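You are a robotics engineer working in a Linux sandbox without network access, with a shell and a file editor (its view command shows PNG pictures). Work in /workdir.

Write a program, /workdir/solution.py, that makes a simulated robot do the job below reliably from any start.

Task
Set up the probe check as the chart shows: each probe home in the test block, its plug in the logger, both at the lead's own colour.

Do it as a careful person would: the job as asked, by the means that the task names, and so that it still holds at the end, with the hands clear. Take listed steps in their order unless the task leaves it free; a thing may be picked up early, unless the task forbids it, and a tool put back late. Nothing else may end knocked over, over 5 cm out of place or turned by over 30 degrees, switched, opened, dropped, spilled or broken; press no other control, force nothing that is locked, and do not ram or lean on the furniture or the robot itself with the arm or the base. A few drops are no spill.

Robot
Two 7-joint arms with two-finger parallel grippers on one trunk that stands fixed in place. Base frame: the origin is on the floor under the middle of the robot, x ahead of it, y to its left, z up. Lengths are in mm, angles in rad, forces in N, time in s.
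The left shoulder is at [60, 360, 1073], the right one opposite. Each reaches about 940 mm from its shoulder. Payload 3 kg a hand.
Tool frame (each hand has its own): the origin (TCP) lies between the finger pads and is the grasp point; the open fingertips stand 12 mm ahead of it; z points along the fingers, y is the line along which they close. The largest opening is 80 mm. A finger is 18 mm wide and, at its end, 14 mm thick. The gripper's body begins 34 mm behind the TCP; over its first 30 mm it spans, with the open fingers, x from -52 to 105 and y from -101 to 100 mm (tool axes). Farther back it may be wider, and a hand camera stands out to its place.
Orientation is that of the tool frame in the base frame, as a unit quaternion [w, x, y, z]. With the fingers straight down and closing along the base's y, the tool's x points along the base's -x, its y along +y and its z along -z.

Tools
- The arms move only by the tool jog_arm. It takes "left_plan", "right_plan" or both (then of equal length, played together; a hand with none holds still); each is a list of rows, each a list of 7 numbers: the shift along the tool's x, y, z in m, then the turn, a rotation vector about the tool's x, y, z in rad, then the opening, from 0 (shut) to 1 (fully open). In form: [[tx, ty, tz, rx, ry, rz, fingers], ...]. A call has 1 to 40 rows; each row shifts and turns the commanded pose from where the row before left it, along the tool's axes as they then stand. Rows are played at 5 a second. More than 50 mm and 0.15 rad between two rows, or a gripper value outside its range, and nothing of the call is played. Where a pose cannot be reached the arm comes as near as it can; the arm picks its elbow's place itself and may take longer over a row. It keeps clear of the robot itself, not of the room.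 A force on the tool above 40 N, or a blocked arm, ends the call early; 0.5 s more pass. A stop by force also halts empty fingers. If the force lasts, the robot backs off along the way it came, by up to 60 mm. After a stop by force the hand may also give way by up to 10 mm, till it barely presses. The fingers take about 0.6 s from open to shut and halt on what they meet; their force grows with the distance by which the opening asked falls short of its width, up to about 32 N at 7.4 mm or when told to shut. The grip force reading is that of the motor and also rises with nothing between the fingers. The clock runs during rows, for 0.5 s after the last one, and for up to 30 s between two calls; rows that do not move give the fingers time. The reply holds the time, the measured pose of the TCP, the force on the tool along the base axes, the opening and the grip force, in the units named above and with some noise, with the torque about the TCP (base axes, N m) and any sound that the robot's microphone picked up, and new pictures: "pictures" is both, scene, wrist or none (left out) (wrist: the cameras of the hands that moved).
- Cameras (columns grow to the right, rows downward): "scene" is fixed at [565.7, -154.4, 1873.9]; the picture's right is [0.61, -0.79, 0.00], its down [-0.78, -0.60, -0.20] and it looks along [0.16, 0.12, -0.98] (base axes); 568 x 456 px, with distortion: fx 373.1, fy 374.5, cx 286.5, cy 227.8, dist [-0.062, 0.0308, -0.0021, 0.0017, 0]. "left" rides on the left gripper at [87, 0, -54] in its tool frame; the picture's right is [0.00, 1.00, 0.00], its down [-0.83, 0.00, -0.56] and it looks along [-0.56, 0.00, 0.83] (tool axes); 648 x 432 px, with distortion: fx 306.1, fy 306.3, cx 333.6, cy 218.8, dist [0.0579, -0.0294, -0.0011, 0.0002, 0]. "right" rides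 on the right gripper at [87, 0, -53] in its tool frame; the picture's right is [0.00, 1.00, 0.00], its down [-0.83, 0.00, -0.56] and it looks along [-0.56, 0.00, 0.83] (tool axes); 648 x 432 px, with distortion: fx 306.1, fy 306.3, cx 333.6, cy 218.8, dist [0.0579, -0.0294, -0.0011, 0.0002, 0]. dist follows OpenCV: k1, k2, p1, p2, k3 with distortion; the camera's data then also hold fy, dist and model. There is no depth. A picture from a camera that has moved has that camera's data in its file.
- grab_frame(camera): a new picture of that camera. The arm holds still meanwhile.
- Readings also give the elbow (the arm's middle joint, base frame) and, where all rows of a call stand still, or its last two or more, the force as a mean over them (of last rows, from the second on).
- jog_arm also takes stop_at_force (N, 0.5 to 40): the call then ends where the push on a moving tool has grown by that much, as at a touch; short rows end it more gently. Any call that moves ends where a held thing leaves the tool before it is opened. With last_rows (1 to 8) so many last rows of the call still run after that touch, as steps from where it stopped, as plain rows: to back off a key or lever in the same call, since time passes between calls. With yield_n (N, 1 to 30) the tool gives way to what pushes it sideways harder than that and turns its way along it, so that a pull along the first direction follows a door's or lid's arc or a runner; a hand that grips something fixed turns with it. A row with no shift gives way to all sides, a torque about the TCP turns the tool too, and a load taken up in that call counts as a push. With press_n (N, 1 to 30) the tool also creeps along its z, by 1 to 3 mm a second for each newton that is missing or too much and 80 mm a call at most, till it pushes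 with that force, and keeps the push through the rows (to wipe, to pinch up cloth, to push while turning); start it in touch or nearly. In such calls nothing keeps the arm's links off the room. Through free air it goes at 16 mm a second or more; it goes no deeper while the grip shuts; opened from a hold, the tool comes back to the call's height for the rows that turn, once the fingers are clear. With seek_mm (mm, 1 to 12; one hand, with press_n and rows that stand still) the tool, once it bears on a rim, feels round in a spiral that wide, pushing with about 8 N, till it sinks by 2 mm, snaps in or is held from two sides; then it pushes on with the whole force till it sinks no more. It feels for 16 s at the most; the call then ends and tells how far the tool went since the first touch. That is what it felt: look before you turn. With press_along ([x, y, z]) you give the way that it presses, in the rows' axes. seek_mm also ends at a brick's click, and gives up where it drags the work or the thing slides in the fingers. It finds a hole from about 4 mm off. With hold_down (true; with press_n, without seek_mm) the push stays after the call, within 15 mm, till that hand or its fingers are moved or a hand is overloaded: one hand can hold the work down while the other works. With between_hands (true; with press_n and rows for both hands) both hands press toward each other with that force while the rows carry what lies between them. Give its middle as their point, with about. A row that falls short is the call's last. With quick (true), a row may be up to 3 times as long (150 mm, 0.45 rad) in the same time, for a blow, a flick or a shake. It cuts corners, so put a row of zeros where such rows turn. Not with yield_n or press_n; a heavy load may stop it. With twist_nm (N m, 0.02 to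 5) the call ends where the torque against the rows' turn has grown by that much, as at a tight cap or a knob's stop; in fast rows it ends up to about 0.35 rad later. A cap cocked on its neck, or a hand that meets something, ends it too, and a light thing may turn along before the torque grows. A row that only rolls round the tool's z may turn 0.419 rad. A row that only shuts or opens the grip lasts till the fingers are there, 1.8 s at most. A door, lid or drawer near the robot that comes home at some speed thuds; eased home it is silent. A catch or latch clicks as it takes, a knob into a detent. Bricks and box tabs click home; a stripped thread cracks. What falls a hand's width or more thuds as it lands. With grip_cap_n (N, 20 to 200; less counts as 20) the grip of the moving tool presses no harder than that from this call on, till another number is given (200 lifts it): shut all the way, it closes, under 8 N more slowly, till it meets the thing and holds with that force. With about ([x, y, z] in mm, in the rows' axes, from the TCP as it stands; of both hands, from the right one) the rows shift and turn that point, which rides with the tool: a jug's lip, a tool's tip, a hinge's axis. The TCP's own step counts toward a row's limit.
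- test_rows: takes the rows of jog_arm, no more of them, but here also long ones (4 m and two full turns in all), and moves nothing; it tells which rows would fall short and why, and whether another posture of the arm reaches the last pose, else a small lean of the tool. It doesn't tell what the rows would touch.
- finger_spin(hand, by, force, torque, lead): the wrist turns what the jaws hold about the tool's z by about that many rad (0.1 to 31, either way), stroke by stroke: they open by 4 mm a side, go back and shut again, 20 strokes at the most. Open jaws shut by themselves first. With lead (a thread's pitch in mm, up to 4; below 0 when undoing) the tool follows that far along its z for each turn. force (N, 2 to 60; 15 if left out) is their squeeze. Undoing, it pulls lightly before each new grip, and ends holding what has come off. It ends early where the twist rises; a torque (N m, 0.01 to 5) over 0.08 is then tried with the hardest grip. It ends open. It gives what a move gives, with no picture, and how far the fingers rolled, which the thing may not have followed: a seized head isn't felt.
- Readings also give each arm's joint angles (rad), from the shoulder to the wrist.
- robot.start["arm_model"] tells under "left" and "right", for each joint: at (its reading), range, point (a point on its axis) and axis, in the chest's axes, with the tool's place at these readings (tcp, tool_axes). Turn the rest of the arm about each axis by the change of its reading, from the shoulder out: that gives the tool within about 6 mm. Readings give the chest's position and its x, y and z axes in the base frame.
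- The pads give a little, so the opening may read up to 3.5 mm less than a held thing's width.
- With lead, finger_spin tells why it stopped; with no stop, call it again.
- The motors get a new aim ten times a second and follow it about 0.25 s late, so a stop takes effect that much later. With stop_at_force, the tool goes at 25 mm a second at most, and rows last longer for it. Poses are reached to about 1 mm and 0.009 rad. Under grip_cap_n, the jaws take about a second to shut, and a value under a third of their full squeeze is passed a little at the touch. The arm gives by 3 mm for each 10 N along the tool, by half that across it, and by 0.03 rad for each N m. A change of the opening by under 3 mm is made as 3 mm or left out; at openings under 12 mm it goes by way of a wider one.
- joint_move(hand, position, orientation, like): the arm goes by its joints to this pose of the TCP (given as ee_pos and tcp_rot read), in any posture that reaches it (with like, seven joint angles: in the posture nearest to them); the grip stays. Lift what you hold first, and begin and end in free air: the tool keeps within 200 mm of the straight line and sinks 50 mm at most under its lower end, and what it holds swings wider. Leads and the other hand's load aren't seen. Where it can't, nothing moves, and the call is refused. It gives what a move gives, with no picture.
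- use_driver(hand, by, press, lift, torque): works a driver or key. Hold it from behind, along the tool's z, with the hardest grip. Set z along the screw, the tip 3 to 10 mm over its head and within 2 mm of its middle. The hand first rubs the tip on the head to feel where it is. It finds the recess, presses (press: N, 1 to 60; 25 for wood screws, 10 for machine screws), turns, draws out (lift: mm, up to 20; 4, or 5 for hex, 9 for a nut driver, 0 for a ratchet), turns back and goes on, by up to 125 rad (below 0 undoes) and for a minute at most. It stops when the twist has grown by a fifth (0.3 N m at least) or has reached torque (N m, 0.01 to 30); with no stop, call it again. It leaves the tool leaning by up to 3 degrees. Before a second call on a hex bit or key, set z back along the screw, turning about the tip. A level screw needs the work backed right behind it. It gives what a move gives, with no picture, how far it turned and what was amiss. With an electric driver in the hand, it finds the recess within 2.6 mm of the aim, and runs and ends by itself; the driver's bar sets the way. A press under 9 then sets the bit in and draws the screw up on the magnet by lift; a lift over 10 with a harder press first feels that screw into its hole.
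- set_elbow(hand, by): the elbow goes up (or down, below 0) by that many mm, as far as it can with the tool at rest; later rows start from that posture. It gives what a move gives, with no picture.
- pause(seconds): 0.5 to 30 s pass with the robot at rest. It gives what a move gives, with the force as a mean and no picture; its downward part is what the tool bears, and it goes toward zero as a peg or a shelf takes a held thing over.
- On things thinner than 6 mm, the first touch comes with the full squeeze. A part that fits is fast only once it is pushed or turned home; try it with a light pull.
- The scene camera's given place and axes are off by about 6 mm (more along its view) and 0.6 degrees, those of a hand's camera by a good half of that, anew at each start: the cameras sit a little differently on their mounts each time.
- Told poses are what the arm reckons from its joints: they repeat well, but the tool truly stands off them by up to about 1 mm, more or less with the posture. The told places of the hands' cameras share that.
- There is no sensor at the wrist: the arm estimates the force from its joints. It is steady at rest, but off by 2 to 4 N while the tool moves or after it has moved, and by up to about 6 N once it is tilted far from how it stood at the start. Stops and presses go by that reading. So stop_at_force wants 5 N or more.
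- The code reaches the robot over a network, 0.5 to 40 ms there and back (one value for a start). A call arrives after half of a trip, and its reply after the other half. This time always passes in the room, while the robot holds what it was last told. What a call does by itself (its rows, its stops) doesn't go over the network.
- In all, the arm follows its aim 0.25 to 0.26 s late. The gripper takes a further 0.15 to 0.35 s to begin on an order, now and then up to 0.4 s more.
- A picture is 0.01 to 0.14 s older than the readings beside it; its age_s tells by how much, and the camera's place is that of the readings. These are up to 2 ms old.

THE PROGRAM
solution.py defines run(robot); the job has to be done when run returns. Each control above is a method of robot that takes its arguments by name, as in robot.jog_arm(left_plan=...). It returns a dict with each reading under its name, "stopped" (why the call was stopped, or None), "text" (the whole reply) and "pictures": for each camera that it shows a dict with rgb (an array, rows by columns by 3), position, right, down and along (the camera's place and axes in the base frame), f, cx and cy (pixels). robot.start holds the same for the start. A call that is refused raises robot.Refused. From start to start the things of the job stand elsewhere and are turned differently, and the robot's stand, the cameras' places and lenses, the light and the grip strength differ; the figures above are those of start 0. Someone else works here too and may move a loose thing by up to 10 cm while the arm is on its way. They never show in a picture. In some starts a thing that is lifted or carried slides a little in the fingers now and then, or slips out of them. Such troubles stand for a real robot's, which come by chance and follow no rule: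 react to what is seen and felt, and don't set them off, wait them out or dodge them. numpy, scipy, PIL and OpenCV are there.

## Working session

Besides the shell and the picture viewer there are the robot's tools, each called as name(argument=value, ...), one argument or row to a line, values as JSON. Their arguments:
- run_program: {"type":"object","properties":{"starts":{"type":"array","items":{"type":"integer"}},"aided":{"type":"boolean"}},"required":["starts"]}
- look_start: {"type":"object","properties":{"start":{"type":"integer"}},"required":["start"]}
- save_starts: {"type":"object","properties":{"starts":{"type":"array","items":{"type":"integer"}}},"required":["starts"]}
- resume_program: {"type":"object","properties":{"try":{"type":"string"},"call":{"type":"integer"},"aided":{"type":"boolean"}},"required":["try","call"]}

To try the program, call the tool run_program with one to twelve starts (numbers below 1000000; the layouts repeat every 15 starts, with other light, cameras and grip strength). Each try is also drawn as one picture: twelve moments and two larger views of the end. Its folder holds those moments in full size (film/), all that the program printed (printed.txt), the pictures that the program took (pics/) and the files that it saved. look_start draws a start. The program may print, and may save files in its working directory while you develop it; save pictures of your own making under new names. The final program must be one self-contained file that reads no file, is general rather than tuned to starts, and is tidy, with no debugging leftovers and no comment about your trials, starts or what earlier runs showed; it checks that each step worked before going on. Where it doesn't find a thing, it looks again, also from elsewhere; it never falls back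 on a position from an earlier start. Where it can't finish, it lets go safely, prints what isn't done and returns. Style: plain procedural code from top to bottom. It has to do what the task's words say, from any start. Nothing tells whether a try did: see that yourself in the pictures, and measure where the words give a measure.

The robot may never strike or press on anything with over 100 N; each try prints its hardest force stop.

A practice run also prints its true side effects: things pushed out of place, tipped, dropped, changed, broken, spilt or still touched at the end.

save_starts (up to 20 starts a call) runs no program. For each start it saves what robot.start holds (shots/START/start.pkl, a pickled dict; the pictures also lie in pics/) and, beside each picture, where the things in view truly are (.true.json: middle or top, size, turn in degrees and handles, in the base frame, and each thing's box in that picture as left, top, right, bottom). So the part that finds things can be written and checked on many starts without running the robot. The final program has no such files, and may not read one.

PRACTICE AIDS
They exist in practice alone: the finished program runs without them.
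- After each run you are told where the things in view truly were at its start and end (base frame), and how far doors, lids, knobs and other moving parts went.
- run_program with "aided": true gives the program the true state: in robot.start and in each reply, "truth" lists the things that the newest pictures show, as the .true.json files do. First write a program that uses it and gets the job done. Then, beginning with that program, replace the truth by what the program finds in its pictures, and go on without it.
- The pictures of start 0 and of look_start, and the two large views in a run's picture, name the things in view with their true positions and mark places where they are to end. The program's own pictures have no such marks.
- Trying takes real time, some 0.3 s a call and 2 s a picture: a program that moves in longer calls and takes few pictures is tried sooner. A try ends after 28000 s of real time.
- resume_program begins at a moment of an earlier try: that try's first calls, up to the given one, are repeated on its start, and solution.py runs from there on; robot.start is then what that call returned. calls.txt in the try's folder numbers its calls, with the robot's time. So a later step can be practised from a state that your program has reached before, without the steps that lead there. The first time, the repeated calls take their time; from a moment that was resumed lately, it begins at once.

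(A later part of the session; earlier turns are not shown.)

View /workdir/pics/a.png

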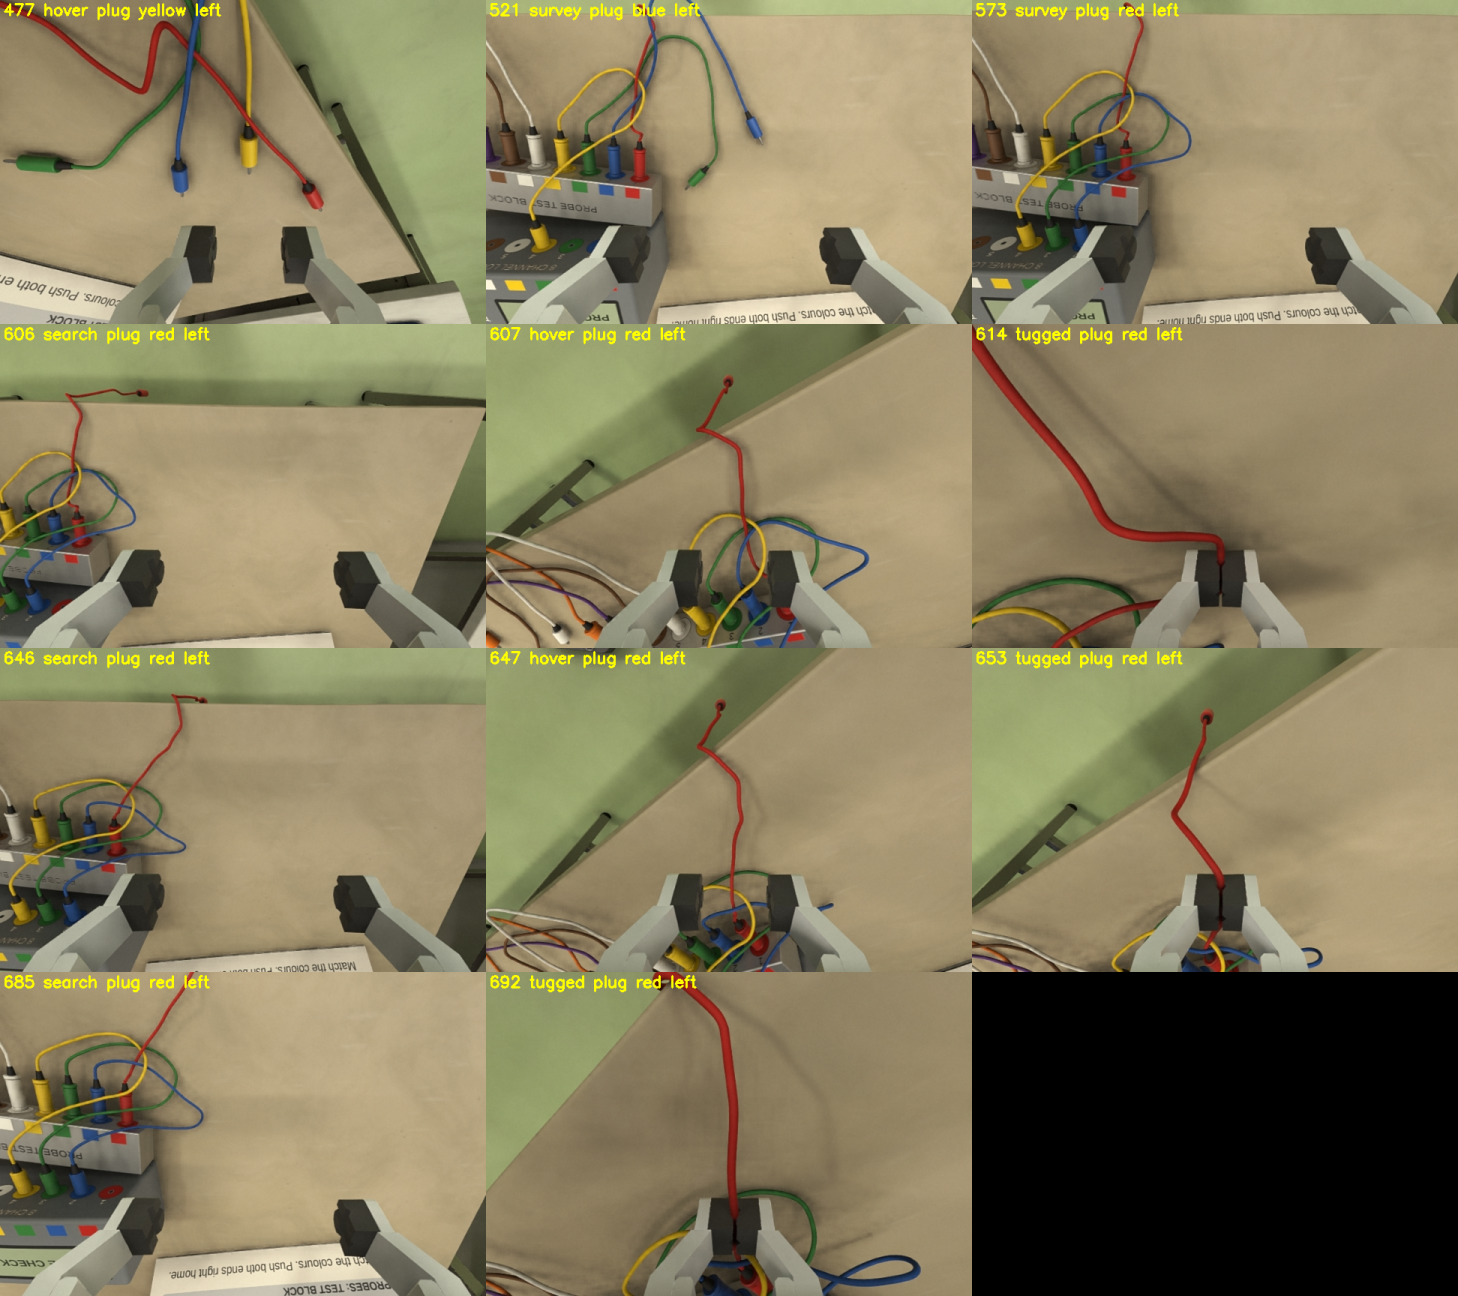

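```bash
cd /workdir && ls && ls dev && md5sum solution.py dev/final_a.py && wc -l dev/p*.py && cat dev/p4_seat.py
```

```text
__pycache__
ba0.py
ba1.py
base.py
build.sh
cam.py
col0.py
dev
geo1.py
mont.py
pics
reach.py
runs
shots
show.sh
solution.py
start0
tile.py
arm.py
arm2.py
arm3.py
collect.py
crop.py
data.pkl
debug.py
e20.py
e21.py
ed.py
exp1.py
exp2.py
final_a.py
gt.pkl
h1.py
h2.py
h3.py
m1.py
notes.sh
old
old2
old3
old4
old5
old6
old7
old8
old9
p1_look.py
p2_move.py
p3_pick.py
p4_seat.py
prof.py
pushes.py
s.sh
sum.py
t1.py
t2.py
t3.py
t4.py
t5.py
t6.py
t7.py
t8.py
t9.py
t_across.py
t_crowd.py
t_crowd2.py
t_crowd3.py
t_crowd4.py
t_ends.py
t_grasp.py
t_hang.py
t_hold.py
t_hold2.py
t_hold3.py
t_layouts.py
t_lift.py
t_moved.py
t_order.py
t_peak.py
t_plan.py
t_reloc.py
t_retake.py
t_row.py
t_row2.py
t_row3.py
t_rows.py
t_slide.py
t_snag.py
t_snag2.py
t_sock.py
t_spot2.py
t_spots.py
t_tops.py
units.py
v1.py
v2.py
v3.py
view.py
x1.py
x2.py
x_release.py
c142d7785296bd64926257651e4d56ef  solution.py
36b95541018f09129ca92423c7dd3acb  dev/final_a.py
  460 dev/p1_look.py
  172 dev/p2_move.py
  372 dev/p3_pick.py
  569 dev/p4_seat.py
   18 dev/prof.py
   15 dev/pushes.py
 1606 total


# ---------------------------------------------------------------- laying a lead out

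LAID = 35 * DEG


def hanging(hand, points, height):
    """The pose of the hand from which a lead hangs down over each point."""
    points = np.asarray(points, float)
    yaw = bearing(hand, points)
    far = ramp(np.hypot(points[..., 0] - 60.0, points[..., 1] - 360.0 * SIDE[hand]), 550, 810)
    positions = points[..., :2] + (58 - 18 * far)[..., None] * direction(yaw)[..., :2]
    return (np.concatenate([positions, np.full_like(yaw, TABLE + height)[..., None]], -1),
            np.stack(np.broadcast_arrays(yaw, (20 + 33 * far) * DEG, 0.0), -1))


def crowdedness():
    """A cost for each place on the table: for what lies about it, and for being near the table's edge."""
    taken, ahead = world["clutter"].astype(np.float32), PLAN[..., 0] - world["rows"]["probe"][0]
    thick = cv2.morphologyEx(taken, cv2.MORPH_OPEN, np.ones((4, 4), np.uint8))
    close = cv2.dilate(ramp(cv2.blur(taken, (3, 3)), 0.2, 0.4), cv2.getStructuringElement(cv2.MORPH_ELLIPSE, (15, 15)))
    cost = 12 * cv2.GaussianBlur(close, (0, 0), 6) + 15 * cv2.GaussianBlur(taken + 3 * thick, (0, 0), 12)
    return cost + 2 * ramp(ahead, -70, -120) + 100 * (ahead < -115)


def clear_spot(cost):
    """The place on the table where this cost and the crowdedness are least."""
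    cost = cost + crowdedness()
    note("spot", PLAN[np.unravel_index(cost.argmin(), cost.shape)], cost.min().round(1))  #DEBUG
    return PLAN[np.unravel_index(cost.argmin(), cost.shape)]


def waiting_ends(kind, colour):
    """The poses of the other leads' ends of this kind that are not home yet."""
    return [pose for end, pose in world["ends"].items() if end[0] == kind and end[1] != colour and end not in world["home"]]


def plug_places(colour):
    """A cost for each place for the plug: best on its socket's side, out past the cords' loops but within its cord's reach."""
    side, row, seat = SIDE[seating_hand("probe", colour)], world["rows"]["probe"], seated_pose("probe", colour)
    x, out, away = PLAN[..., 0] - row[0], side * (PLAN[..., 1] - row[1]), np.linalg.norm(PLAN - seat[:3] + [30, 0, 0], axis=2)
    cost = 3 * ramp(out, 260, 150) + 2 * ramp(out, 400, 100) + 8 * ramp(away + 0.25 * x, 255, 325) + 2 * ramp(away, 170, 110)
    cost += 4 * ramp(x, 10, 80) * ramp(out, 270, 200) + 100 * ((out < 60) | (away > 310))
    for probe in waiting_ends("probe", colour):
        lead = probe[:3] - np.arange(0, 151, 50)[:, None] * direction(probe[3])
        beyond, aside, _ = np.moveaxis((PLAN - lead[:, None, None]) @ row_axes([0, 0, 0, LAID * side]).T, -1, 0)
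        cost += 6 * np.max(ramp(np.abs(aside), 55, 30) * ramp(beyond, -20, 20) * ramp(beyond, 200, 160), 0)
    return cost


def probe_places(colour):
    """A cost for each place for the probe: best in front of its socket."""
    x, y, _ = np.moveaxis((PLAN - socket_place("probe", colour)) @ row_axes(world["rows"]["probe"]).T, -1, 0)
    return np.abs(y) / 40 + 3 * ramp(x, -100, -65) + 100 * ((np.abs(y) > 120) | (x > -65))


def lay_out(hand, colour):
    """Hoists the lead clear of the others by its probe and lays the plug down on its socket's side."""
    (position, angles), side = tool_pose(hand), SIDE[seating_hand("probe", colour)]
    along, beyond = direction(LAID * side), np.array([9.0, 35.0 * side, 0.0])
    spot = clear_spot(plug_places(colour) + 100 * (spare_reach(hand, *hanging(hand, PLAN + beyond, 500)) < 5))
    plug = world["ends"].get(("plug", colour), position)
    start, landing = np.array([min(plug[0], 790), plug[1]]), spot + beyond
    over = [hanging(hand, [min(start[0], 660), start[1]], 500)] if hand != seating_hand("probe", colour) else []
    legs = [(22, 0, [([*position[:2], TABLE + 130], angles), ([min(position[0], 760), position[1], TABLE + 220], angles),
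                     hanging(hand, start, 400), hanging(hand, start, 500)]),
            (20, 3, over + [hanging(hand, landing, 500)]),
            (14, 0, [hanging(hand, landing, 410), hanging(hand, landing - 90 * along, 330)]),
            (20, 0, [([*(seated_pose("probe", colour)[:2] - [80, 0]), TABLE + 150], (0, 12 * DEG, 0))])]
    for step, rest, path in legs:
        if move(hand, *path, step=step, rest=rest)["stopped"] or not holds(hand):
            return False
        if FILM: film(hand)  #DEBUG
    world["ends"]["plug", colour] = np.r_[spot[:2], TABLE + ENDS["plug"]["radius"], LAID * side, 0.0]
    return True


def resting_place(hand, kind, colour, held, cost):
    """The pose of the end, and that of the hand, that lay it where the cost is low and the seating hand can take it."""
    taker, shape, cost = seating_hand(kind, colour), ENDS[kind], (cost + crowdedness())[::3, ::3].ravel()
    order = np.argsort(cost)[:600]
    centres, options = PLAN[::3, ::3].reshape(-1, 3)[order] + (shape["radius"] - 3) * UP, []
    pitch = np.clip(np.arctan(-held[1][2] / held[1][0]), 0.0, 24 * DEG)
    for turn in np.array([0, 15, -15, 35, -35, 60, -60, 90, -90]) * DEG:
        heading = turn + (world["rows"][kind][3] if kind == "probe" else LAID * SIDE[taker])
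        angles = np.array([[wrist_yaw(hand, centres[0], heading + np.pi * (held[1][0] > 0)), pitch, 0.0]])
        positions = (centres - orientation(angles[0]) @ held[0]) * [1, 1, 0] + (TABLE + 15.5) * UP
        lying = np.minimum(spare_reach(hand, positions, angles), clearance(positions, angles, [23.0]))
        again = centres + 8 * UP, np.array([[heading, 12 * DEG, 0.0]])
        taking = np.minimum(spare_reach(taker, *again) - 15, clearance(*again, [23.0]))
        pin = centres[:, None] + np.linspace(0, shape["half"] + shape["pin"], 5)[:, None] * direction(heading) + 12 * UP
        total = cost[order] + 5 * abs(turn) + 200 * ramp(lying, 9, 0) + 50 * ramp(taking, 7, 0)
        total += 50 * ramp(obstacle_distance(pin).min(1), 10, 0)
        i = total.argmin()
        options.append((total[i], np.r_[centres[i], heading, 0.0], positions[i], angles[0]))
    note("rest", min(o[0] for o in options).round(1), min(options, key=lambda option: option[0])[1])  #DEBUG
    return min(options, key=lambda option: option[0])[1:]


def in_loop(place, colour):
    """Whether a place on the table lies under the loop that this lead's cord makes when both its ends are home."""
    _, out, up = row_axes(world["rows"]["probe"]) @ (place[:3] - socket_place("probe", colour))
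    return -60 < SIDE[seating_hand("probe", colour)] * out < 118 and up < -6


def put_down(hand, kind, colour, held):
    """Lays the held end where it can be taken for seating. Returns its pose, or None if it is lost."""
    cost, origin = probe_places(colour) if kind == "probe" else plug_places(colour), likely_place(kind, colour)
    # A loop may hang on the fingers, and would drag the units along on a longer way.
    if any(in_loop(origin, other) for end, other in world["home"] if end == "plug"):
        cost = np.linalg.norm(PLAN - origin[:3], axis=2) / 2
    above = PLAN[np.unravel_index(cost.argmin(), cost.shape)] + [10, 0, 150]
    use(hand)
    note_clutter(look(hand, *route(hand, above, (0, 0, 0), TABLE + 130), step=20), colour)
    tag("above")  #DEBUG
    if not holds(hand):
        return None
    pose, position, angles = resting_place(hand, kind, colour, held, cost)
    move(hand, *route(hand, position + 30 * UP, angles, TABLE + 130), step=15)
    move(hand, (position, angles), step=5, rest=1, stop_at_force=8)
    move(hand, opening=23, rest=3)
    return pose


def slack(view, colour, anchor, pinch):
    """How far from the anchor a pinched piece of cord may be carried: most of the length that is seen between the two."""
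    cord = cv2.dilate(sample(view["shades"][colour], project(view, PLAN)), np.ones((5, 5), np.uint8)) > 0.4
    apart = np.linalg.norm(PLAN - pinch, axis=2)
    reached, length = np.linalg.norm((PLAN - anchor)[..., :2], axis=2) < 25, 25.0
    while apart[reached].min() > 5:
        grown = reached | cord & (cv2.dilate(reached.astype(np.uint8), np.ones((3, 3), np.uint8)) > 0)
        if grown.sum() == reached.sum():
            break
        reached, length = grown, length + 2.0
    note("slack", length, apart[reached].min().round(), np.linalg.norm(pinch - anchor).round())  #DEBUG
    return max(np.linalg.norm(pinch - anchor) + 10, min(0.7 * length * (apart[reached].min() <= 5), 250))


def tug(kind, colour):
    """Pinches the cord near an end that cannot be found or taken, and draws it out into the open."""
    end, row = likely_place(kind, colour), world["rows"]["probe"]
    anchor = next((seated_pose(k, colour)[:3] - 30 * direction(row[3]) for k in ENDS if (k, colour) in world["home"]), None)
    for x, y in (end[:2], (end[0] - 80, end[1]), (680, row[1] + 220), (680, row[1] - 220)):
        view = look_down(x, y, 230)
        pieces = [p for p in cord_pieces(view, colour, end) if anchor is None or np.linalg.norm(p[:3] - anchor) > 70]
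        plans = [plan for plan in (plan_grasp("cord", colour, piece, view) for piece in pieces[:16]) if plan]
        if plans:
            break
    else:
        return
    plan = line_up("cord", colour, min(plans, key=lambda plan: plan["cost"] + np.linalg.norm(plan["grip"] - end[:3]) / 30))
    if plan is None:
        return
    hand, pinch, angles = plan["hand"], plan["grip"], plan["angles"]
    out = np.sign(pinch[1] - row[1]) * (PLAN[..., 1] - row[1])
    gain = np.linalg.norm(PLAN - end[:3], axis=2) - np.linalg.norm(pinch - end[:3])
    cost = 8 * ramp(gain, 150, 0) + np.linalg.norm(PLAN - pinch, axis=2) / 80 + 8 * ramp(out, 240, 140)
    cost += 100 * ((spare_reach(hand, PLAN + 20 * UP, angles) < 20) | (out < 0))
    if anchor is not None:
        cost += 1e3 * (np.linalg.norm(PLAN - anchor, axis=2) > slack(view, colour, anchor, pinch))
    spot, height = clear_spot(cost), max(TABLE + 80, pinch[2] + 40)
    reach_down(hand, plan["position"] - 2 * UP, angles, plan["opening"])
    if 0.8 < move(hand, (tool_pose(hand)[0] + 0.8 * UP, angles), opening=0, rest=4)[hand + "_opening"] < 7:
        start = plan["position"] - 25 * orientation(angles)[:, 2]
        move(hand, (start, angles), ([*start[:2], height], angles), ([*spot[:2], height], angles), (spot + 20 * UP, angles),
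             step=5, stop_at_force=7)
        look(hand); tag("tugged")  #DEBUG
        world["ends"][kind, colour] = np.r_[(spot + end[:3]) / 2, 0.0, 0.0]
    move(hand, opening=20, rest=3)
    lift_off(hand)


# ---------------------------------------------------------------- pushing an end home

def bear_down(hand, kind):
    """Presses down with the hand, and a little against the way that the ends are pushed in. Returns whether it bears."""
    world["holder"] = hand
    way = unit(-UP - 0.25 * row_axes(world["rows"][kind])[0]) @ orientation(tool_pose(hand)[1])
    return move(hand, rest=7, press_n=26, press_along=way.tolist(), hold_down=True)[hand + "_wrist_force"][2] > 15


def keep_down(kind):
    """Lets the steadying hand press again if an overload has made it let up."""
    if world["holder"] and felt(world["holder"], kind)[2] < 15:
        bear_down(world["holder"], kind)


def steady(hand, kind, colour):
    """Presses down on the block or the logger with shut fingers, leaning away from the hand at the socket."""
    side, row = SIDE[hand], world["rows"][kind]
    axes = row_axes(row)
    for apart, pitch, back in ((142, 0, 28), (150, 0, 18), (165, 0, 18), (182, 12, 18), (182, 24, 18)):
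        along = min(side * (socket_place(kind, colour) - row[:3]) @ axes[1] + apart, 128)
        angles = np.array([row[3], pitch * DEG, -side * np.interp(along, [-10, 70, 128], [28, 33, 43]) * DEG])
        tips = hand_points([0.0])[0, :8] @ orientation(angles).T
        position = row[:3] + [back, side * along, UNITS[kind]["top"]] @ axes - tips[tips[:, 2] < tips[:, 2].min() + 1].mean(0)
        if clearance((position + 10 * UP)[None], angles[None], [0.0])[0] > 7 and spare_reach(hand, position, angles) > 12:
            break
    note("steady", position, apart, pitch, back, spare_reach(hand, position, angles))  #DEBUG
    world["parked"][hand], away = False, -orientation(angles)[:, 2]
    move(hand, *route(hand, position + 80 * away, angles), (position + 10 * UP + 6 * side * axes[1], angles), opening=0, rest=1)
    move(hand, (position + 4 * UP, angles), (position - 6 * UP, angles), step=4, stop_at_force=7)
    return bear_down(hand, kind) and abs(tool_pose(hand)[0][2] - position[2]) < 5


def stand_back(hand):
    (position, angles), world["holder"] = tool_pose(hand), None
    move(hand, (position + 20 * UP, angles), (position + 20 * UP - 90 * orientation(angles)[:, 2], angles), step=20)


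def before_socket(hand, kind, colour, held, depth, rise=0.0):
    """The hand's pose that puts the tip of the held end this deep into its socket."""
    seat, roll = seated_pose(kind, colour), seating_roll(kind, colour, held) or 0.0
    centre = seat[:3] + (depth - ENDS[kind]["pin"]) * direction(seat[3]) + (ENDS[kind]["aim"] + rise) * UP
    return holding_pose(held, centre, seat[3], roll)


def tip_offset(hand, kind, colour, held):
    """Where the held end's tip is from the mouth of its socket: in, to the left, up."""
    pose = held_pose(hand, held)
    tip = pose[:3] + (ENDS[kind]["half"] + ENDS[kind]["pin"]) * direction(pose[3], pose[4])
    return row_axes(world["rows"][kind]) @ (tip - socket_place(kind, colour) - ENDS[kind]["aim"] * UP)


def shifted(hand, kind, shift):
    """The hand's present pose, shifted along the axes of the row of sockets."""
    position, angles = tool_pose(hand)
    return position + np.asarray(shift) @ row_axes(world["rows"][kind]), angles


def felt(hand, kind):
    return row_axes(world["rows"][kind]) @ world["reading"][hand + "_wrist_force"]


def see_row(hand, kind, *path, **options):
    """Moves the hand and sees anew where the sockets are. Returns the view."""
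    view = look(hand, *path, **options)
    fit = fit_row(view, kind)
< truncated lines 351-367 >
...nd], high[0][2] + 15], high[1], high[0][2] + 15)
    view = see_row(hand, kind, *path, high, step=22)
    tag("high")  #DEBUG
    world["located"] = view["row_seen"] or see_row(hand, kind, shifted(hand, kind, [-10, 0, 50]), step=20)["row_seen"]
    return (check_hold(hand, kind, held, view) if view["row_seen"] else None) or held


def can_seat(hand, kind, colour, held):
    return world["located"] and holds(hand) and hand == seating_hand(kind, colour) and seating_roll(kind, colour, held) is not None


def draw_back(hand, kind, colour, held):
    """Draws the held end out of its socket; lets go of it if it will not come."""
    for tries in range(4):
        depth = tip_offset(hand, kind, colour, held)[0]
        if depth < -15 + 10 * (tries > 0) or not holds(hand):
            return
        keep_down(kind)
        if move(hand, shifted(hand, kind, [-18 - depth, 0, 0]), step=5)["stopped"]:
            see_row(hand, kind)
    move(hand, opening=18.5, rest=3)


def aim_at(hand, kind, colour, held, aim):
    """Brings the held end straight and close before its socket, by sight. Returns the hold."""
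    path = [before_socket(hand, kind, colour, held, -24, rise) for rise in (25, 0)]
    path = (path if tip_offset(hand, kind, colour, held)[2] > 25 else []) + [before_socket(hand, kind, colour, held, -15)]
    close = False
    for _ in range(6):
        held = sight(hand, kind, held, *path, step=4 if close else 10)
        tag("near")  #DEBUG
        askew = np.abs(held_pose(hand, held)[3:] - [world["rows"][kind][3], 0.0]).max() / DEG
        note("offset", tip_offset(hand, kind, colour, held), askew.round(1))  #DEBUG
        if close and askew < 1.8 or not can_seat(hand, kind, colour, held):
            break
        close = askew < 0.9
        path = [shifted(hand, kind, [-8, *aim] - tip_offset(hand, kind, colour, held)) if close
                else before_socket(hand, kind, colour, held, -12)]
    return held


def enter(hand, kind, colour, held):
    """Puts the tip of the held end into its socket. Returns whether it is in, and the hold."""
    for aim in ((0, 0), (0, 0.9), (0, -0.9), (0.9, 0), (-0.9, 0)):
        draw_back(hand, kind, colour, held)
        held = aim_at(hand, kind, colour, held, aim) if holds(hand) else held
        for depth in (-5, -2):
            if not can_seat(hand, kind, colour, held):
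                return False, held
            move(hand, shifted(hand, kind, [depth, *aim] - tip_offset(hand, kind, colour, held)), rest=1)
            note("offset", tip_offset(hand, kind, colour, held))  #DEBUG
        way = ([6, *aim] - tip_offset(hand, kind, colour, held)) * [1, 0.5, 0.5]
        held = sight(hand, kind, held, shifted(hand, kind, way), step=3, stop_at_force=18)
        tag("entered")  #DEBUG
        note("entered", tip_offset(hand, kind, colour, held))  #DEBUG
        if not holds(hand) or tip_offset(hand, kind, colour, held)[0] > 2.5:
            return holds(hand), held
    return False, held


def push(hand, kind, colour, held, limit):
    """Pushes the end on up to this force, giving way sideways, while the other hand bears down. Returns whether it snapped."""
    shape, calm = ENDS[kind], felt(hand, kind) * [kind == "probe", 0.5, 0.5]
    aside = np.array([0.0, np.clip((shape["half"] + shape["pin"]) * held_pose(hand, held)[4], -2.0, 2.0)])
    nudges = [(0.0, -1.2), (0.0, 2.4), (0.9, -1.2), (-1.8, 0.0)]
    move(hand, shifted(hand, kind, [0.0, *aside]))
    for _ in range(36):
        depth, force = tip_offset(hand, kind, colour, held)[0], felt(hand, kind) - calm
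        if depth > shape["pin"] + 8 or force[0] < -limit or not holds(hand):
            break
        if depth < shape["free"] - 5.5 and force[0] < -11:
            if not nudges:
                break
            note("! catch", round(depth))  #DEBUG
            move(hand, shifted(hand, kind, [-7, 0, 0]), shifted(hand, kind, [-7, *nudges.pop(0)]), rest=1)
            continue
        keep_down(kind)
        aside = np.clip(0.12 * (force[1:] - np.clip(force[1:], -1.5, 1.5)), -0.7, 0.7)
        step = [4.5 if depth < shape["free"] - 2 else 3.0, *aside]
        if "snap" in move(hand, shifted(hand, kind, step), step=3.2, rest=1)["text"]:
            note("pushed", tip_offset(hand, kind, colour, held))  #DEBUG
            return True
    note("not snapped", tip_offset(hand, kind, colour, held))  #DEBUG
    return False


def seat(hand, kind, colour, held):
    """Pushes the held end home while the other hand steadies the unit. Returns whether it snapped, and the hold."""
    if not steady(OTHER[hand], kind, colour):
        stand_back(OTHER[hand])
        held = sight(hand, kind, held)
        steady(OTHER[hand], kind, colour)
    snapped = tip_offset(hand, kind, colour, held)[0] > ENDS[kind]["free"] + 4 and push(hand, kind, colour, held, 22)
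    for limit in (19, 22, 26):
        if snapped or not holds(hand):
            break
        entered, held = enter(hand, kind, colour, held)
        if not entered:
            break
        snapped = push(hand, kind, colour, held, limit)
        if not snapped:
            held = sight(hand, kind, held)
            tag("deep"); note("! deep", tip_offset(hand, kind, colour, held)[0].round())  #DEBUG
    if snapped:
        move(hand, opening=18.5, rest=3)
    draw_back(hand, kind, colour, held)
    stand_back(OTHER[hand])
    return snapped, held


def view_socket(kind, colour):
    """Looks at the end's socket with the hand on its side. Returns how far the end stands out and its pose, or None."""
    hand = seating_hand(kind, colour)
    for out, rise in ((15, 55), (0, 95), (8, 75)):
        if not locate_units():
            break
        use(hand)
        position, angles = before_socket(hand, kind, colour, planned_hold(0.0, 12 * DEG), ENDS[kind]["pin"] - out, rise)
        way = route(hand, position, angles) if np.linalg.norm(tool_pose(hand)[0] - position) > 50 else [(position, angles)]
        view = see_row(hand, kind, *way, opening=50)
        tag("socket")  #DEBUG
        world["located"] = view["row_seen"]
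        seen = view["row_seen"] and in_socket(view, kind, colour)
        if seen:
            return seen
    return None


def retake(kind, colour, out, pose):
    """Takes hold of an end that stands part way in its socket. Returns the hand and the hold, or None."""
    hand, behind = seating_hand(kind, colour), kind == "probe" and out > 20
    held = planned_hold(-6.5 if behind else -2.5, 12 * DEG)
    angles = np.array([pose[3], 12 * DEG + pose[4], seating_roll(kind, colour, held) or 0.0])
    position, back = pose[:3] - orientation(angles) @ held[0], -orientation(angles)[:, 2]
    move(hand, (position + 40 * back, angles), (position + 22 * back, angles), opening=21 if behind else 18.5, step=20, rest=2)
    move(hand, (position, angles), step=5, rest=1, stop_at_force=9)
    move(hand, opening=0, rest=4)
    world["held"] = held  #DEBUG
    held = check_hold(hand, kind, held, see_row(hand, kind))
    tag("retaken")  #DEBUG
    if held and can_seat(hand, kind, colour, held):
        return hand, held
    move(hand, opening=19, rest=3)
    lift_off(hand)
    return None


# ---------------------------------------------------------------- the job

def can_go_on():
    return world["reading"]["t"] < PATIENCE and locate_units()


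def deliver(hand, kind, colour, held):
    """Seats the held end, or else puts it down to be taken anew. Returns whether it snapped, and where it was put."""
    snapped, put = False, None
    if can_seat(hand, kind, colour, held):
        snapped, held = seat(hand, kind, colour, held)
    if holds(hand):
        put = put_down(hand, kind, colour, held)
    world["ends"][kind, colour] = np.r_[tool_pose(hand)[0], 0.0, 0.0] if put is None else put
    if world["grip"][hand] == 0:
        note("LOST", kind, colour)  #DEBUG
        move(hand, opening=18.5, rest=3)
    lift_off(hand)
    return snapped, put


def connect(kind, colour):
    """Finds an end, takes it and seats it, trying again where a step fails. Returns whether it is home."""
    laid = any((other, colour) in world["home"] for other in ENDS)
    pose, snapped, misses = world["ends"].get((kind, colour)), False, 0
    for _ in range(10):
        if not can_go_on():
            return False
        at_socket = (kind, colour) in world["ends"] and np.linalg.norm((world["ends"][kind, colour] - seated_pose(kind, colour))[:3]) < 42
        standing = view_socket(kind, colour) if at_socket else None
        if standing[0] < HOME if standing else snapped:
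            return True
        if standing:
            taken = retake(kind, colour, *standing)
        else:
            pose = search_end(kind, colour) if pose is None or at_socket else pose
            taken = None if pose is None else take(kind, colour, pose)
            misses = 0 if taken else misses + 1
            if misses and can_go_on() and (misses > 1 or pose is None or not plan_grasp(kind, colour, world["ends"][kind, colour])):
                tug(kind, colour)
        pose, snapped = None, False
        if taken:
            hand, held = taken
            if not standing and not laid and held[1][0] < 0:
                laid = lay_out(hand, colour)
            if not standing and can_seat(hand, kind, colour, held):
                held = bring(hand, kind, colour, held)
            snapped, pose = deliver(hand, kind, colour, held)
    return snapped


def inspect():
    """Looks at all sockets once more, and strikes off the ends that are not home after all."""
    for hand in SIDE:
        for kind in UNITS:
            use(hand)
            position = world["rows"][kind][:3] + [-30, 60 * SIDE[hand], 130]
            view = see_row(hand, kind, *route(hand, position, (0, 0, 0)), opening=80)
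            tag("after")  #DEBUG
            for colour in world["order"][kind]:
                if (kind, colour) in world["home"] and seating_hand(kind, colour) == hand:
                    standing = view["row_seen"] and in_socket(view, kind, colour)
                    standing = standing if standing and standing[0] < HOME else view_socket(kind, colour)
                    if world["located"] and (not standing or standing[0] >= HOME):
                        note("! not home", kind, colour)  #DEBUG
                        world["home"].remove((kind, colour))
                        world["ends"][kind, colour] = seated_pose(kind, colour)


def get_ready():
    """Finds the block and the logger, calibrates both hands' cameras and finds the leads. Returns whether that worked."""
    if resumed(): return True  #DEBUG
    if not locate_units():
        return False
    for hand in SIDE:
        if not (calibrate(hand) or calibrate(hand)):
            return False
        survey(hand)
    return True


def next_probe(waiting):
    """The nearest of the waiting probes whose cord will not come to lie on another one."""
    row = world["rows"]["probe"]
    places = {c: row_axes(row) @ (world["ends"].get(("probe", c), np.full(3, 1e4))[:3] - row[:3]) for c in waiting}

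    def covers_another(colour):
        socket, side = row_axes(row)[1] @ (socket_place("probe", colour) - row[:3]), SIDE[seating_hand("probe", colour)]
        others = [(place[0], side * (place[1] - socket)) for other, place in places.items() if other != colour]
        return any(out > -50 and back < -15 - 0.2 * out for back, out in others)

    return min(waiting, key=lambda colour: (covers_another(colour), places[colour][0]))


def connect_probes():
    waiting = [colour for colour in COLOURS if ("probe", colour) not in world["home"]]
    while waiting and can_go_on():
        colour = next_probe(waiting)
        begin("probe", colour)  #DEBUG
        view = survey(seating_hand("probe", colour), colour)
        on_top = [other for other in cords_across(view, "probe", colour, likely_place("probe", colour)) if other in waiting]
        if on_top:
            colour = on_top[0]
            note("! rather", colour); world["job"] = ("probe", colour)  #DEBUG
            survey(seating_hand("probe", colour), colour)
        waiting.remove(colour)
        if connect("probe", colour):
            world["home"].append(("probe", colour))


def connect_plugs(hand):
    """Connects the plugs on this hand's side from the top of the pile down, but first any that a loop would come to cover."""
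    waiting = [colour for kind, colour in reversed(world["home"]) if kind == "probe" and ("plug", colour) not in world["home"]]
    waiting = [colour for colour in waiting if seating_hand("plug", colour) == hand]
    while waiting and can_go_on():
        begin("plug", waiting[0])  #DEBUG
        view = survey(hand, waiting[0])
        colour = min(waiting, key=lambda own: any(in_loop(likely_place("plug", other), own) for other in waiting if other != own))
        across = cords_across(view, "plug", colour, likely_place("plug", colour))
        note("! places", [(c[:3], int(abs(likely_place("plug", c)[1] - world["rows"]["probe"][1]))) for c in waiting], colour, across)  #DEBUG
        colour = next(other for other in waiting if other == colour or other in across)
        world["job"] = ("plug", colour)  #DEBUG
        waiting.remove(colour)
        if connect("plug", colour):
            world["home"].append(("plug", colour))


def set_up():
    """All probes first and then the plugs; a second round sees to what the first has left undone."""
    if not get_ready():
        return
    for _ in range(2):
        connect_probes()
        begin("survey", "")  #DEBUG
        if PROBES_ONLY: return  #DEBUG
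        for hand in SIDE:
            connect_plugs(hand)
        begin("check", "")  #DEBUG
        inspect()
        if len(world["home"]) == 2 * len(COLOURS) or not can_go_on():
            return


def let_go(hand):
    """Lowers whatever the hand still holds onto the table, opens the hand and takes it aside."""
    if holds(hand):
        use(hand)
        above = world["rows"]["probe"][:3] + [-70, 230 * SIDE[hand], 0]
        move(hand, shifted(hand, "probe", [-45, 0, 0]), *route(hand, above, (0, 12 * DEG, 0)), step=15)
        move(hand, opening=30, rest=3)
    park(hand)


def run(robot):
    world.update(robot=robot, reading=robot.start, grip={hand: 1.0 for hand in SIDE}, parked={hand: False for hand in SIDE},
                 fix={hand: np.zeros(6) for hand in SIDE}, table={}, rows={}, located=False, holder=None, home=[], ends={},
                 wall=np.full(750, 1100.0), clutter=np.ones(PLAN.shape[:2]))
    try:
        set_up()
    except robot.Refused as refusal:
        print("Stopped, as a move was refused:", refusal)
    for hand in sorted(SIDE, key=holds):
        let_go(hand)
    if not world["located"]:
        print("The sockets of the test block and the logger could not be found.")
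    undone = [f"{colour} {kind}" for colour in COLOURS for kind in ENDS if (kind, colour) not in world["home"]]
    print("Not home: " + ", ".join(undone) if undone else "All probes and plugs are home.")
```

```bash
cd /workdir && sed -n 240,275p dev/p4_seat.py && cat dev/p2_move.py
```

```text
    note("row", fit and (fit[0] - world["rows"][kind], len(fit[1][0])))  #DEBUG
    if fit:
        world["rows"][kind] = fit[0]
    return dict(view, row_seen=bool(fit))


def sight(hand, kind, held, *path, **options):
    """Moves the held end and sees anew where the sockets are and how it is held. Returns the hold."""
    return check_hold(hand, kind, held, see_row(hand, kind, *path, **options)) or held


def bring(hand, kind, colour, held):
    """Carries the held end to a place above and before its socket. Returns the hold."""
    high, socket = before_socket(hand, kind, colour, held, -30, 65), socket_place("probe", colour)
    path = route(hand, *high, TABLE + 110)
    if kind == "plug":
        path = route(hand, [socket[0] - 90, socket[1] + 40 * SIDE[hand], high[0][2] + 15], high[1], high[0][2] + 15)
    view = see_row(hand, kind, *path, high, step=22)
    tag("high")  #DEBUG
    world["located"] = view["row_seen"] or see_row(hand, kind, shifted(hand, kind, [-10, 0, 50]), step=20)["row_seen"]
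    return (check_hold(hand, kind, held, view) if view["row_seen"] else None) or held


def can_seat(hand, kind, colour, held):
    return world["located"] and holds(hand) and hand == seating_hand(kind, colour) and seating_roll(kind, colour, held) is not None


def draw_back(hand, kind, colour, held):
    """Draws the held end out of its socket; lets go of it if it will not come."""
    for tries in range(4):
        depth = tip_offset(hand, kind, colour, held)[0]
        if depth < -15 + 10 * (tries > 0) or not holds(hand):
            return
        keep_down(kind)
        if move(hand, shifted(hand, kind, [-18 - depth, 0, 0]), step=5)["stopped"]:
            see_row(hand, kind)

# ---------------------------------------------------------------- moving the hands

UPRIGHT = [0.0, -0.6, 0.0, 2.75, 0.0, 1.0, 0.0]


def orientation(angles):
    angles = np.asarray(angles, float)
    turns = Rotation.from_euler("ZYX", angles.reshape(-1, 3) * [1, -1, 1])
    return turns.as_matrix().reshape(angles.shape + (3,)) * [-1.0, 1.0, -1.0]


def bearing(hand, position):
    return np.arctan2(position[..., 1] - 360.0 * SIDE[hand], position[..., 0] - 60.0)


def wrist_yaw(hand, position, yaw):
    """The same yaw, counted in the turn that the last joint can give."""
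    return nearest_turn(yaw, bearing(hand, position) - 45 * DEG * SIDE[hand])


def spare_reach(hand, position, angles):
    """How many mm the arm has to spare at this pose; below zero it is out of reach or past the last joint's end."""
    fingers = orientation(angles)[..., 2]
    arm = position - 207.0 * fingers - [60.0, 360.0 * SIDE[hand], 1073.0]
    along = np.sum(arm * fingers, -1)
    spare = 719.4 - np.hypot(along, np.sqrt(np.sum(arm * arm, -1) - along ** 2) - 88.0)
    twist = np.abs(SIDE[hand] * (np.asarray(angles)[..., 0] - bearing(hand, position)) / DEG + 45)
    return np.minimum(spare, 3 * (158 - twist))


def tool_pose(hand):
    reading = world["reading"]
    position = np.array(reading[hand + "_ee_pos"], float)
    w, x, y, z = reading[hand + "_tcp_rot"]
    axes = Rotation.from_quat([x, y, z, w]).as_matrix()
    angles = Rotation.from_matrix(axes * [-1.0, 1.0, -1.0]).as_euler("ZYX") * [1, -1, 1]
    angles[0] = nearest_turn(angles[0], bearing(hand, position) + SIDE[hand] * reading[hand + "_joint angles"][6])
    return position, angles


def holds(hand):
    return world["grip"][hand] == 0 and 9.0 < world["reading"][hand + "_opening"] < 15.0


def path_rows(hand, path, grip, step):
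    (position, angles), rows = tool_pose(hand), []
    axes = orientation(angles)
    for goal, goal_angles in path:
        goal, goal_angles = np.asarray(goal, float), np.asarray(goal_angles, float)
        count = int(max(np.linalg.norm(goal - position) / step, np.linalg.norm(goal_angles - angles) / 0.13)) + 1
        for i in range(1, count + 1):
            after = orientation(angles + (goal_angles - angles) * i / count)
            shift, turn = (goal - position) @ axes / count / 1000, Rotation.from_matrix(axes.T @ after).as_rotvec()
            rows.append([*map(float, shift), *map(float, turn), grip])
            axes = after
        position, angles = goal, goal_angles
    return rows


def move(hand, *path, opening=None, step=40.0, rest=0, picture=False, **options):
    """Takes the hand through the poses (position, angles) and then rests for some rows. Returns the reply."""
    grip = world["grip"][hand] if opening is None else float(opening) / 80.0
    rows = path_rows(hand, path, grip, step) + [[0.0] * 6 + [grip]] * rest
    for first in range(0, len(rows), 40):
        pictures = "wrist" if picture and first + 40 >= len(rows) else "none"
        reading = world["robot"].jog_arm(**{hand + "_plan": rows[first:first + 40]}, pictures=pictures, **options)
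        world["reading"], world["grip"][hand] = reading, grip
        trace(hand, reading, path)  #DEBUG
        if reading["stopped"]:
            break
    return reading


def look(hand, *path, **options):
    """Moves the hand, lets it settle and returns what its camera sees."""
    reading = move(hand, *path, rest=3, picture=True, **options)
    stopped = reading["stopped"]
    if stopped:
        reading = move(hand, rest=3, picture=True)
    view = dict(plain_view(reading["pictures"][hand], world["fix"][hand]), stopped=stopped)
    keep(hand, reading)  #DEBUG
    if hand not in world["table"]:
        world["table"][hand] = table_colour(view)
    return add_shades(view, world["table"][hand])


def route(hand, position, angles, height=TABLE + 160):
    """A way to a pose that goes over the logger, and turns the hand only well in front of the chart."""
    start, attitude = tool_pose(hand)
    position, angles = np.asarray(position, float), np.asarray(angles, float)
    way = [([*start[:2], max(start[2], height)], attitude), ([min(start[0], 720), start[1], max(start[2], height)], attitude),
           ([min(position[0], 720), position[1], max(position[2], height)], angles),
           ([*position[:2], max(position[2], height)], angles), (position, angles)]
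    before = [(start, attitude)] + way
    return [b for a, b in zip(before, way) if np.linalg.norm(np.subtract(a[0], b[0])) > 1 or b is way[2]]


def park(hand):
    """Takes the hand to the side, and sets its arm upright again if the elbow has swung out."""
    if world["parked"][hand]:
        return
    reading = move(hand, *route(hand, (390, 450 * SIDE[hand], TABLE + 290), (0, 0, 0)))
    world["parked"][hand] = not reading["stopped"]
    if world["parked"][hand] and abs(reading[hand + "_joint angles"][2]) > 0.4:
        try:
            world["reading"] = world["robot"].joint_move(hand=hand, position=reading[hand + "_ee_pos"],
                                                         orientation=reading[hand + "_tcp_rot"], like=UPRIGHT)
            trace(hand, world["reading"], []); note("! posture", reading[hand + "_joint angles"][2], world["reading"][hand + "_joint angles"][2])  #DEBUG
        except world["robot"].Refused as refusal:
            print("The arm stays as it is:", refusal)


def use(hand):
    """Gets the other hand out of the way, and this one's arm into a good posture if it is empty."""
    park(OTHER[hand])
    if abs(world["reading"][hand + "_joint angles"][2]) > 1.0 and not holds(hand):
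        park(hand)
    world["parked"][hand] = False


# ---------------------------------------------------------------- finding the block and the logger

def find_rows(view):
    """Finds both rows and the order of their colours in a view that shows them whole: near their last places, or anywhere."""
    found = {}
    for kind in UNITS:
        fit = kind in world["rows"] and fit_row(view, kind)
        found[kind] = (fit[0], world["order"][kind], 1.0) if fit else read_colours(view, kind, search_row(view, kind)[0])
    note("rows", [(f[0], round(float(f[2]), 2), "".join(c[0] for c in f[1])) for f in found.values()])  #DEBUG
    if min(match for _, _, match in found.values()) < 0.55:
        return False
    world["rows"] = {kind: row for kind, (row, _, _) in found.items()}
    world["order"] = {kind: order for kind, (_, order, _) in found.items()}
    return True


def locate_units():
    """Looks for the block and the logger from one place after another, unless they are located. Returns whether they are."""
    for hand, y in (("left", 0), ("right", 0), ("left", 150), ("right", -150), ("left", 300), ("right", -300)):
        if not world["located"]:
            use(hand)
            world["located"] = find_rows(look(hand, *route(hand, (560, y, TABLE + 260), (0, 12 * DEG, 0)), opening=80))
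    return world["located"]


def calibrate(hand):
    """Finds how the hand's camera truly sits on its mount, from several views of the sockets."""
    use(hand)
    side, middle, seen = SIDE[hand], world["rows"]["probe"], []
    prior = x = np.r_[np.zeros(6), world["rows"]["probe"], world["rows"]["plug"]]
    for dx, dy, z, yaw, pitch, roll in ((-110, 30, 250, 0, 10, 0), (-80, 30, 140, 0, 8, 0), (-60, -20, 110, 25, 5, 0),
                                        (20, 40, 180, 0, -10, 0), (-50, 110, 110, -35, 10, 0), (-60, 70, 150, 0, 22, -15)):
        position = (middle[0] + dx, middle[1] + side * dy, TABLE + z)
        angles = np.array([side * yaw, pitch, side * roll]) * DEG
        view = look(hand, *([(position, angles)] if seen else route(hand, position, angles)), opening=80)
        for i, kind in enumerate(UNITS):
            fit = fit_row(view, kind)
            if fit:
                seen.append((view, i, fit[1]))
        if not seen:
            continue

        def residuals(x):
            return np.concatenate([row_misfit(with_fix(v, x), x[6 + 4 * i:10 + 4 * i], edges) for v, i, edges in seen])

        x = solve(residuals, prior, [3, 3, 4, 0.6, 0.6, 0.6] + 2 * [20, 20, 1, 0.1], x, 2.0, 3)
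        x = solve(residuals, prior, [3, 3, 4, 0.6, 0.6, 0.6] + 2 * [20, 20, 1, 0.1], x, 0.4, 5)
        world["fix"][hand], world["rows"] = x[:6], {"probe": x[6:10], "plug": x[10:14]}
    note("calibrated", hand, x, len(seen), np.median(np.abs(residuals(x))).round(2))  #DEBUG
    return len(seen) >= 6
```

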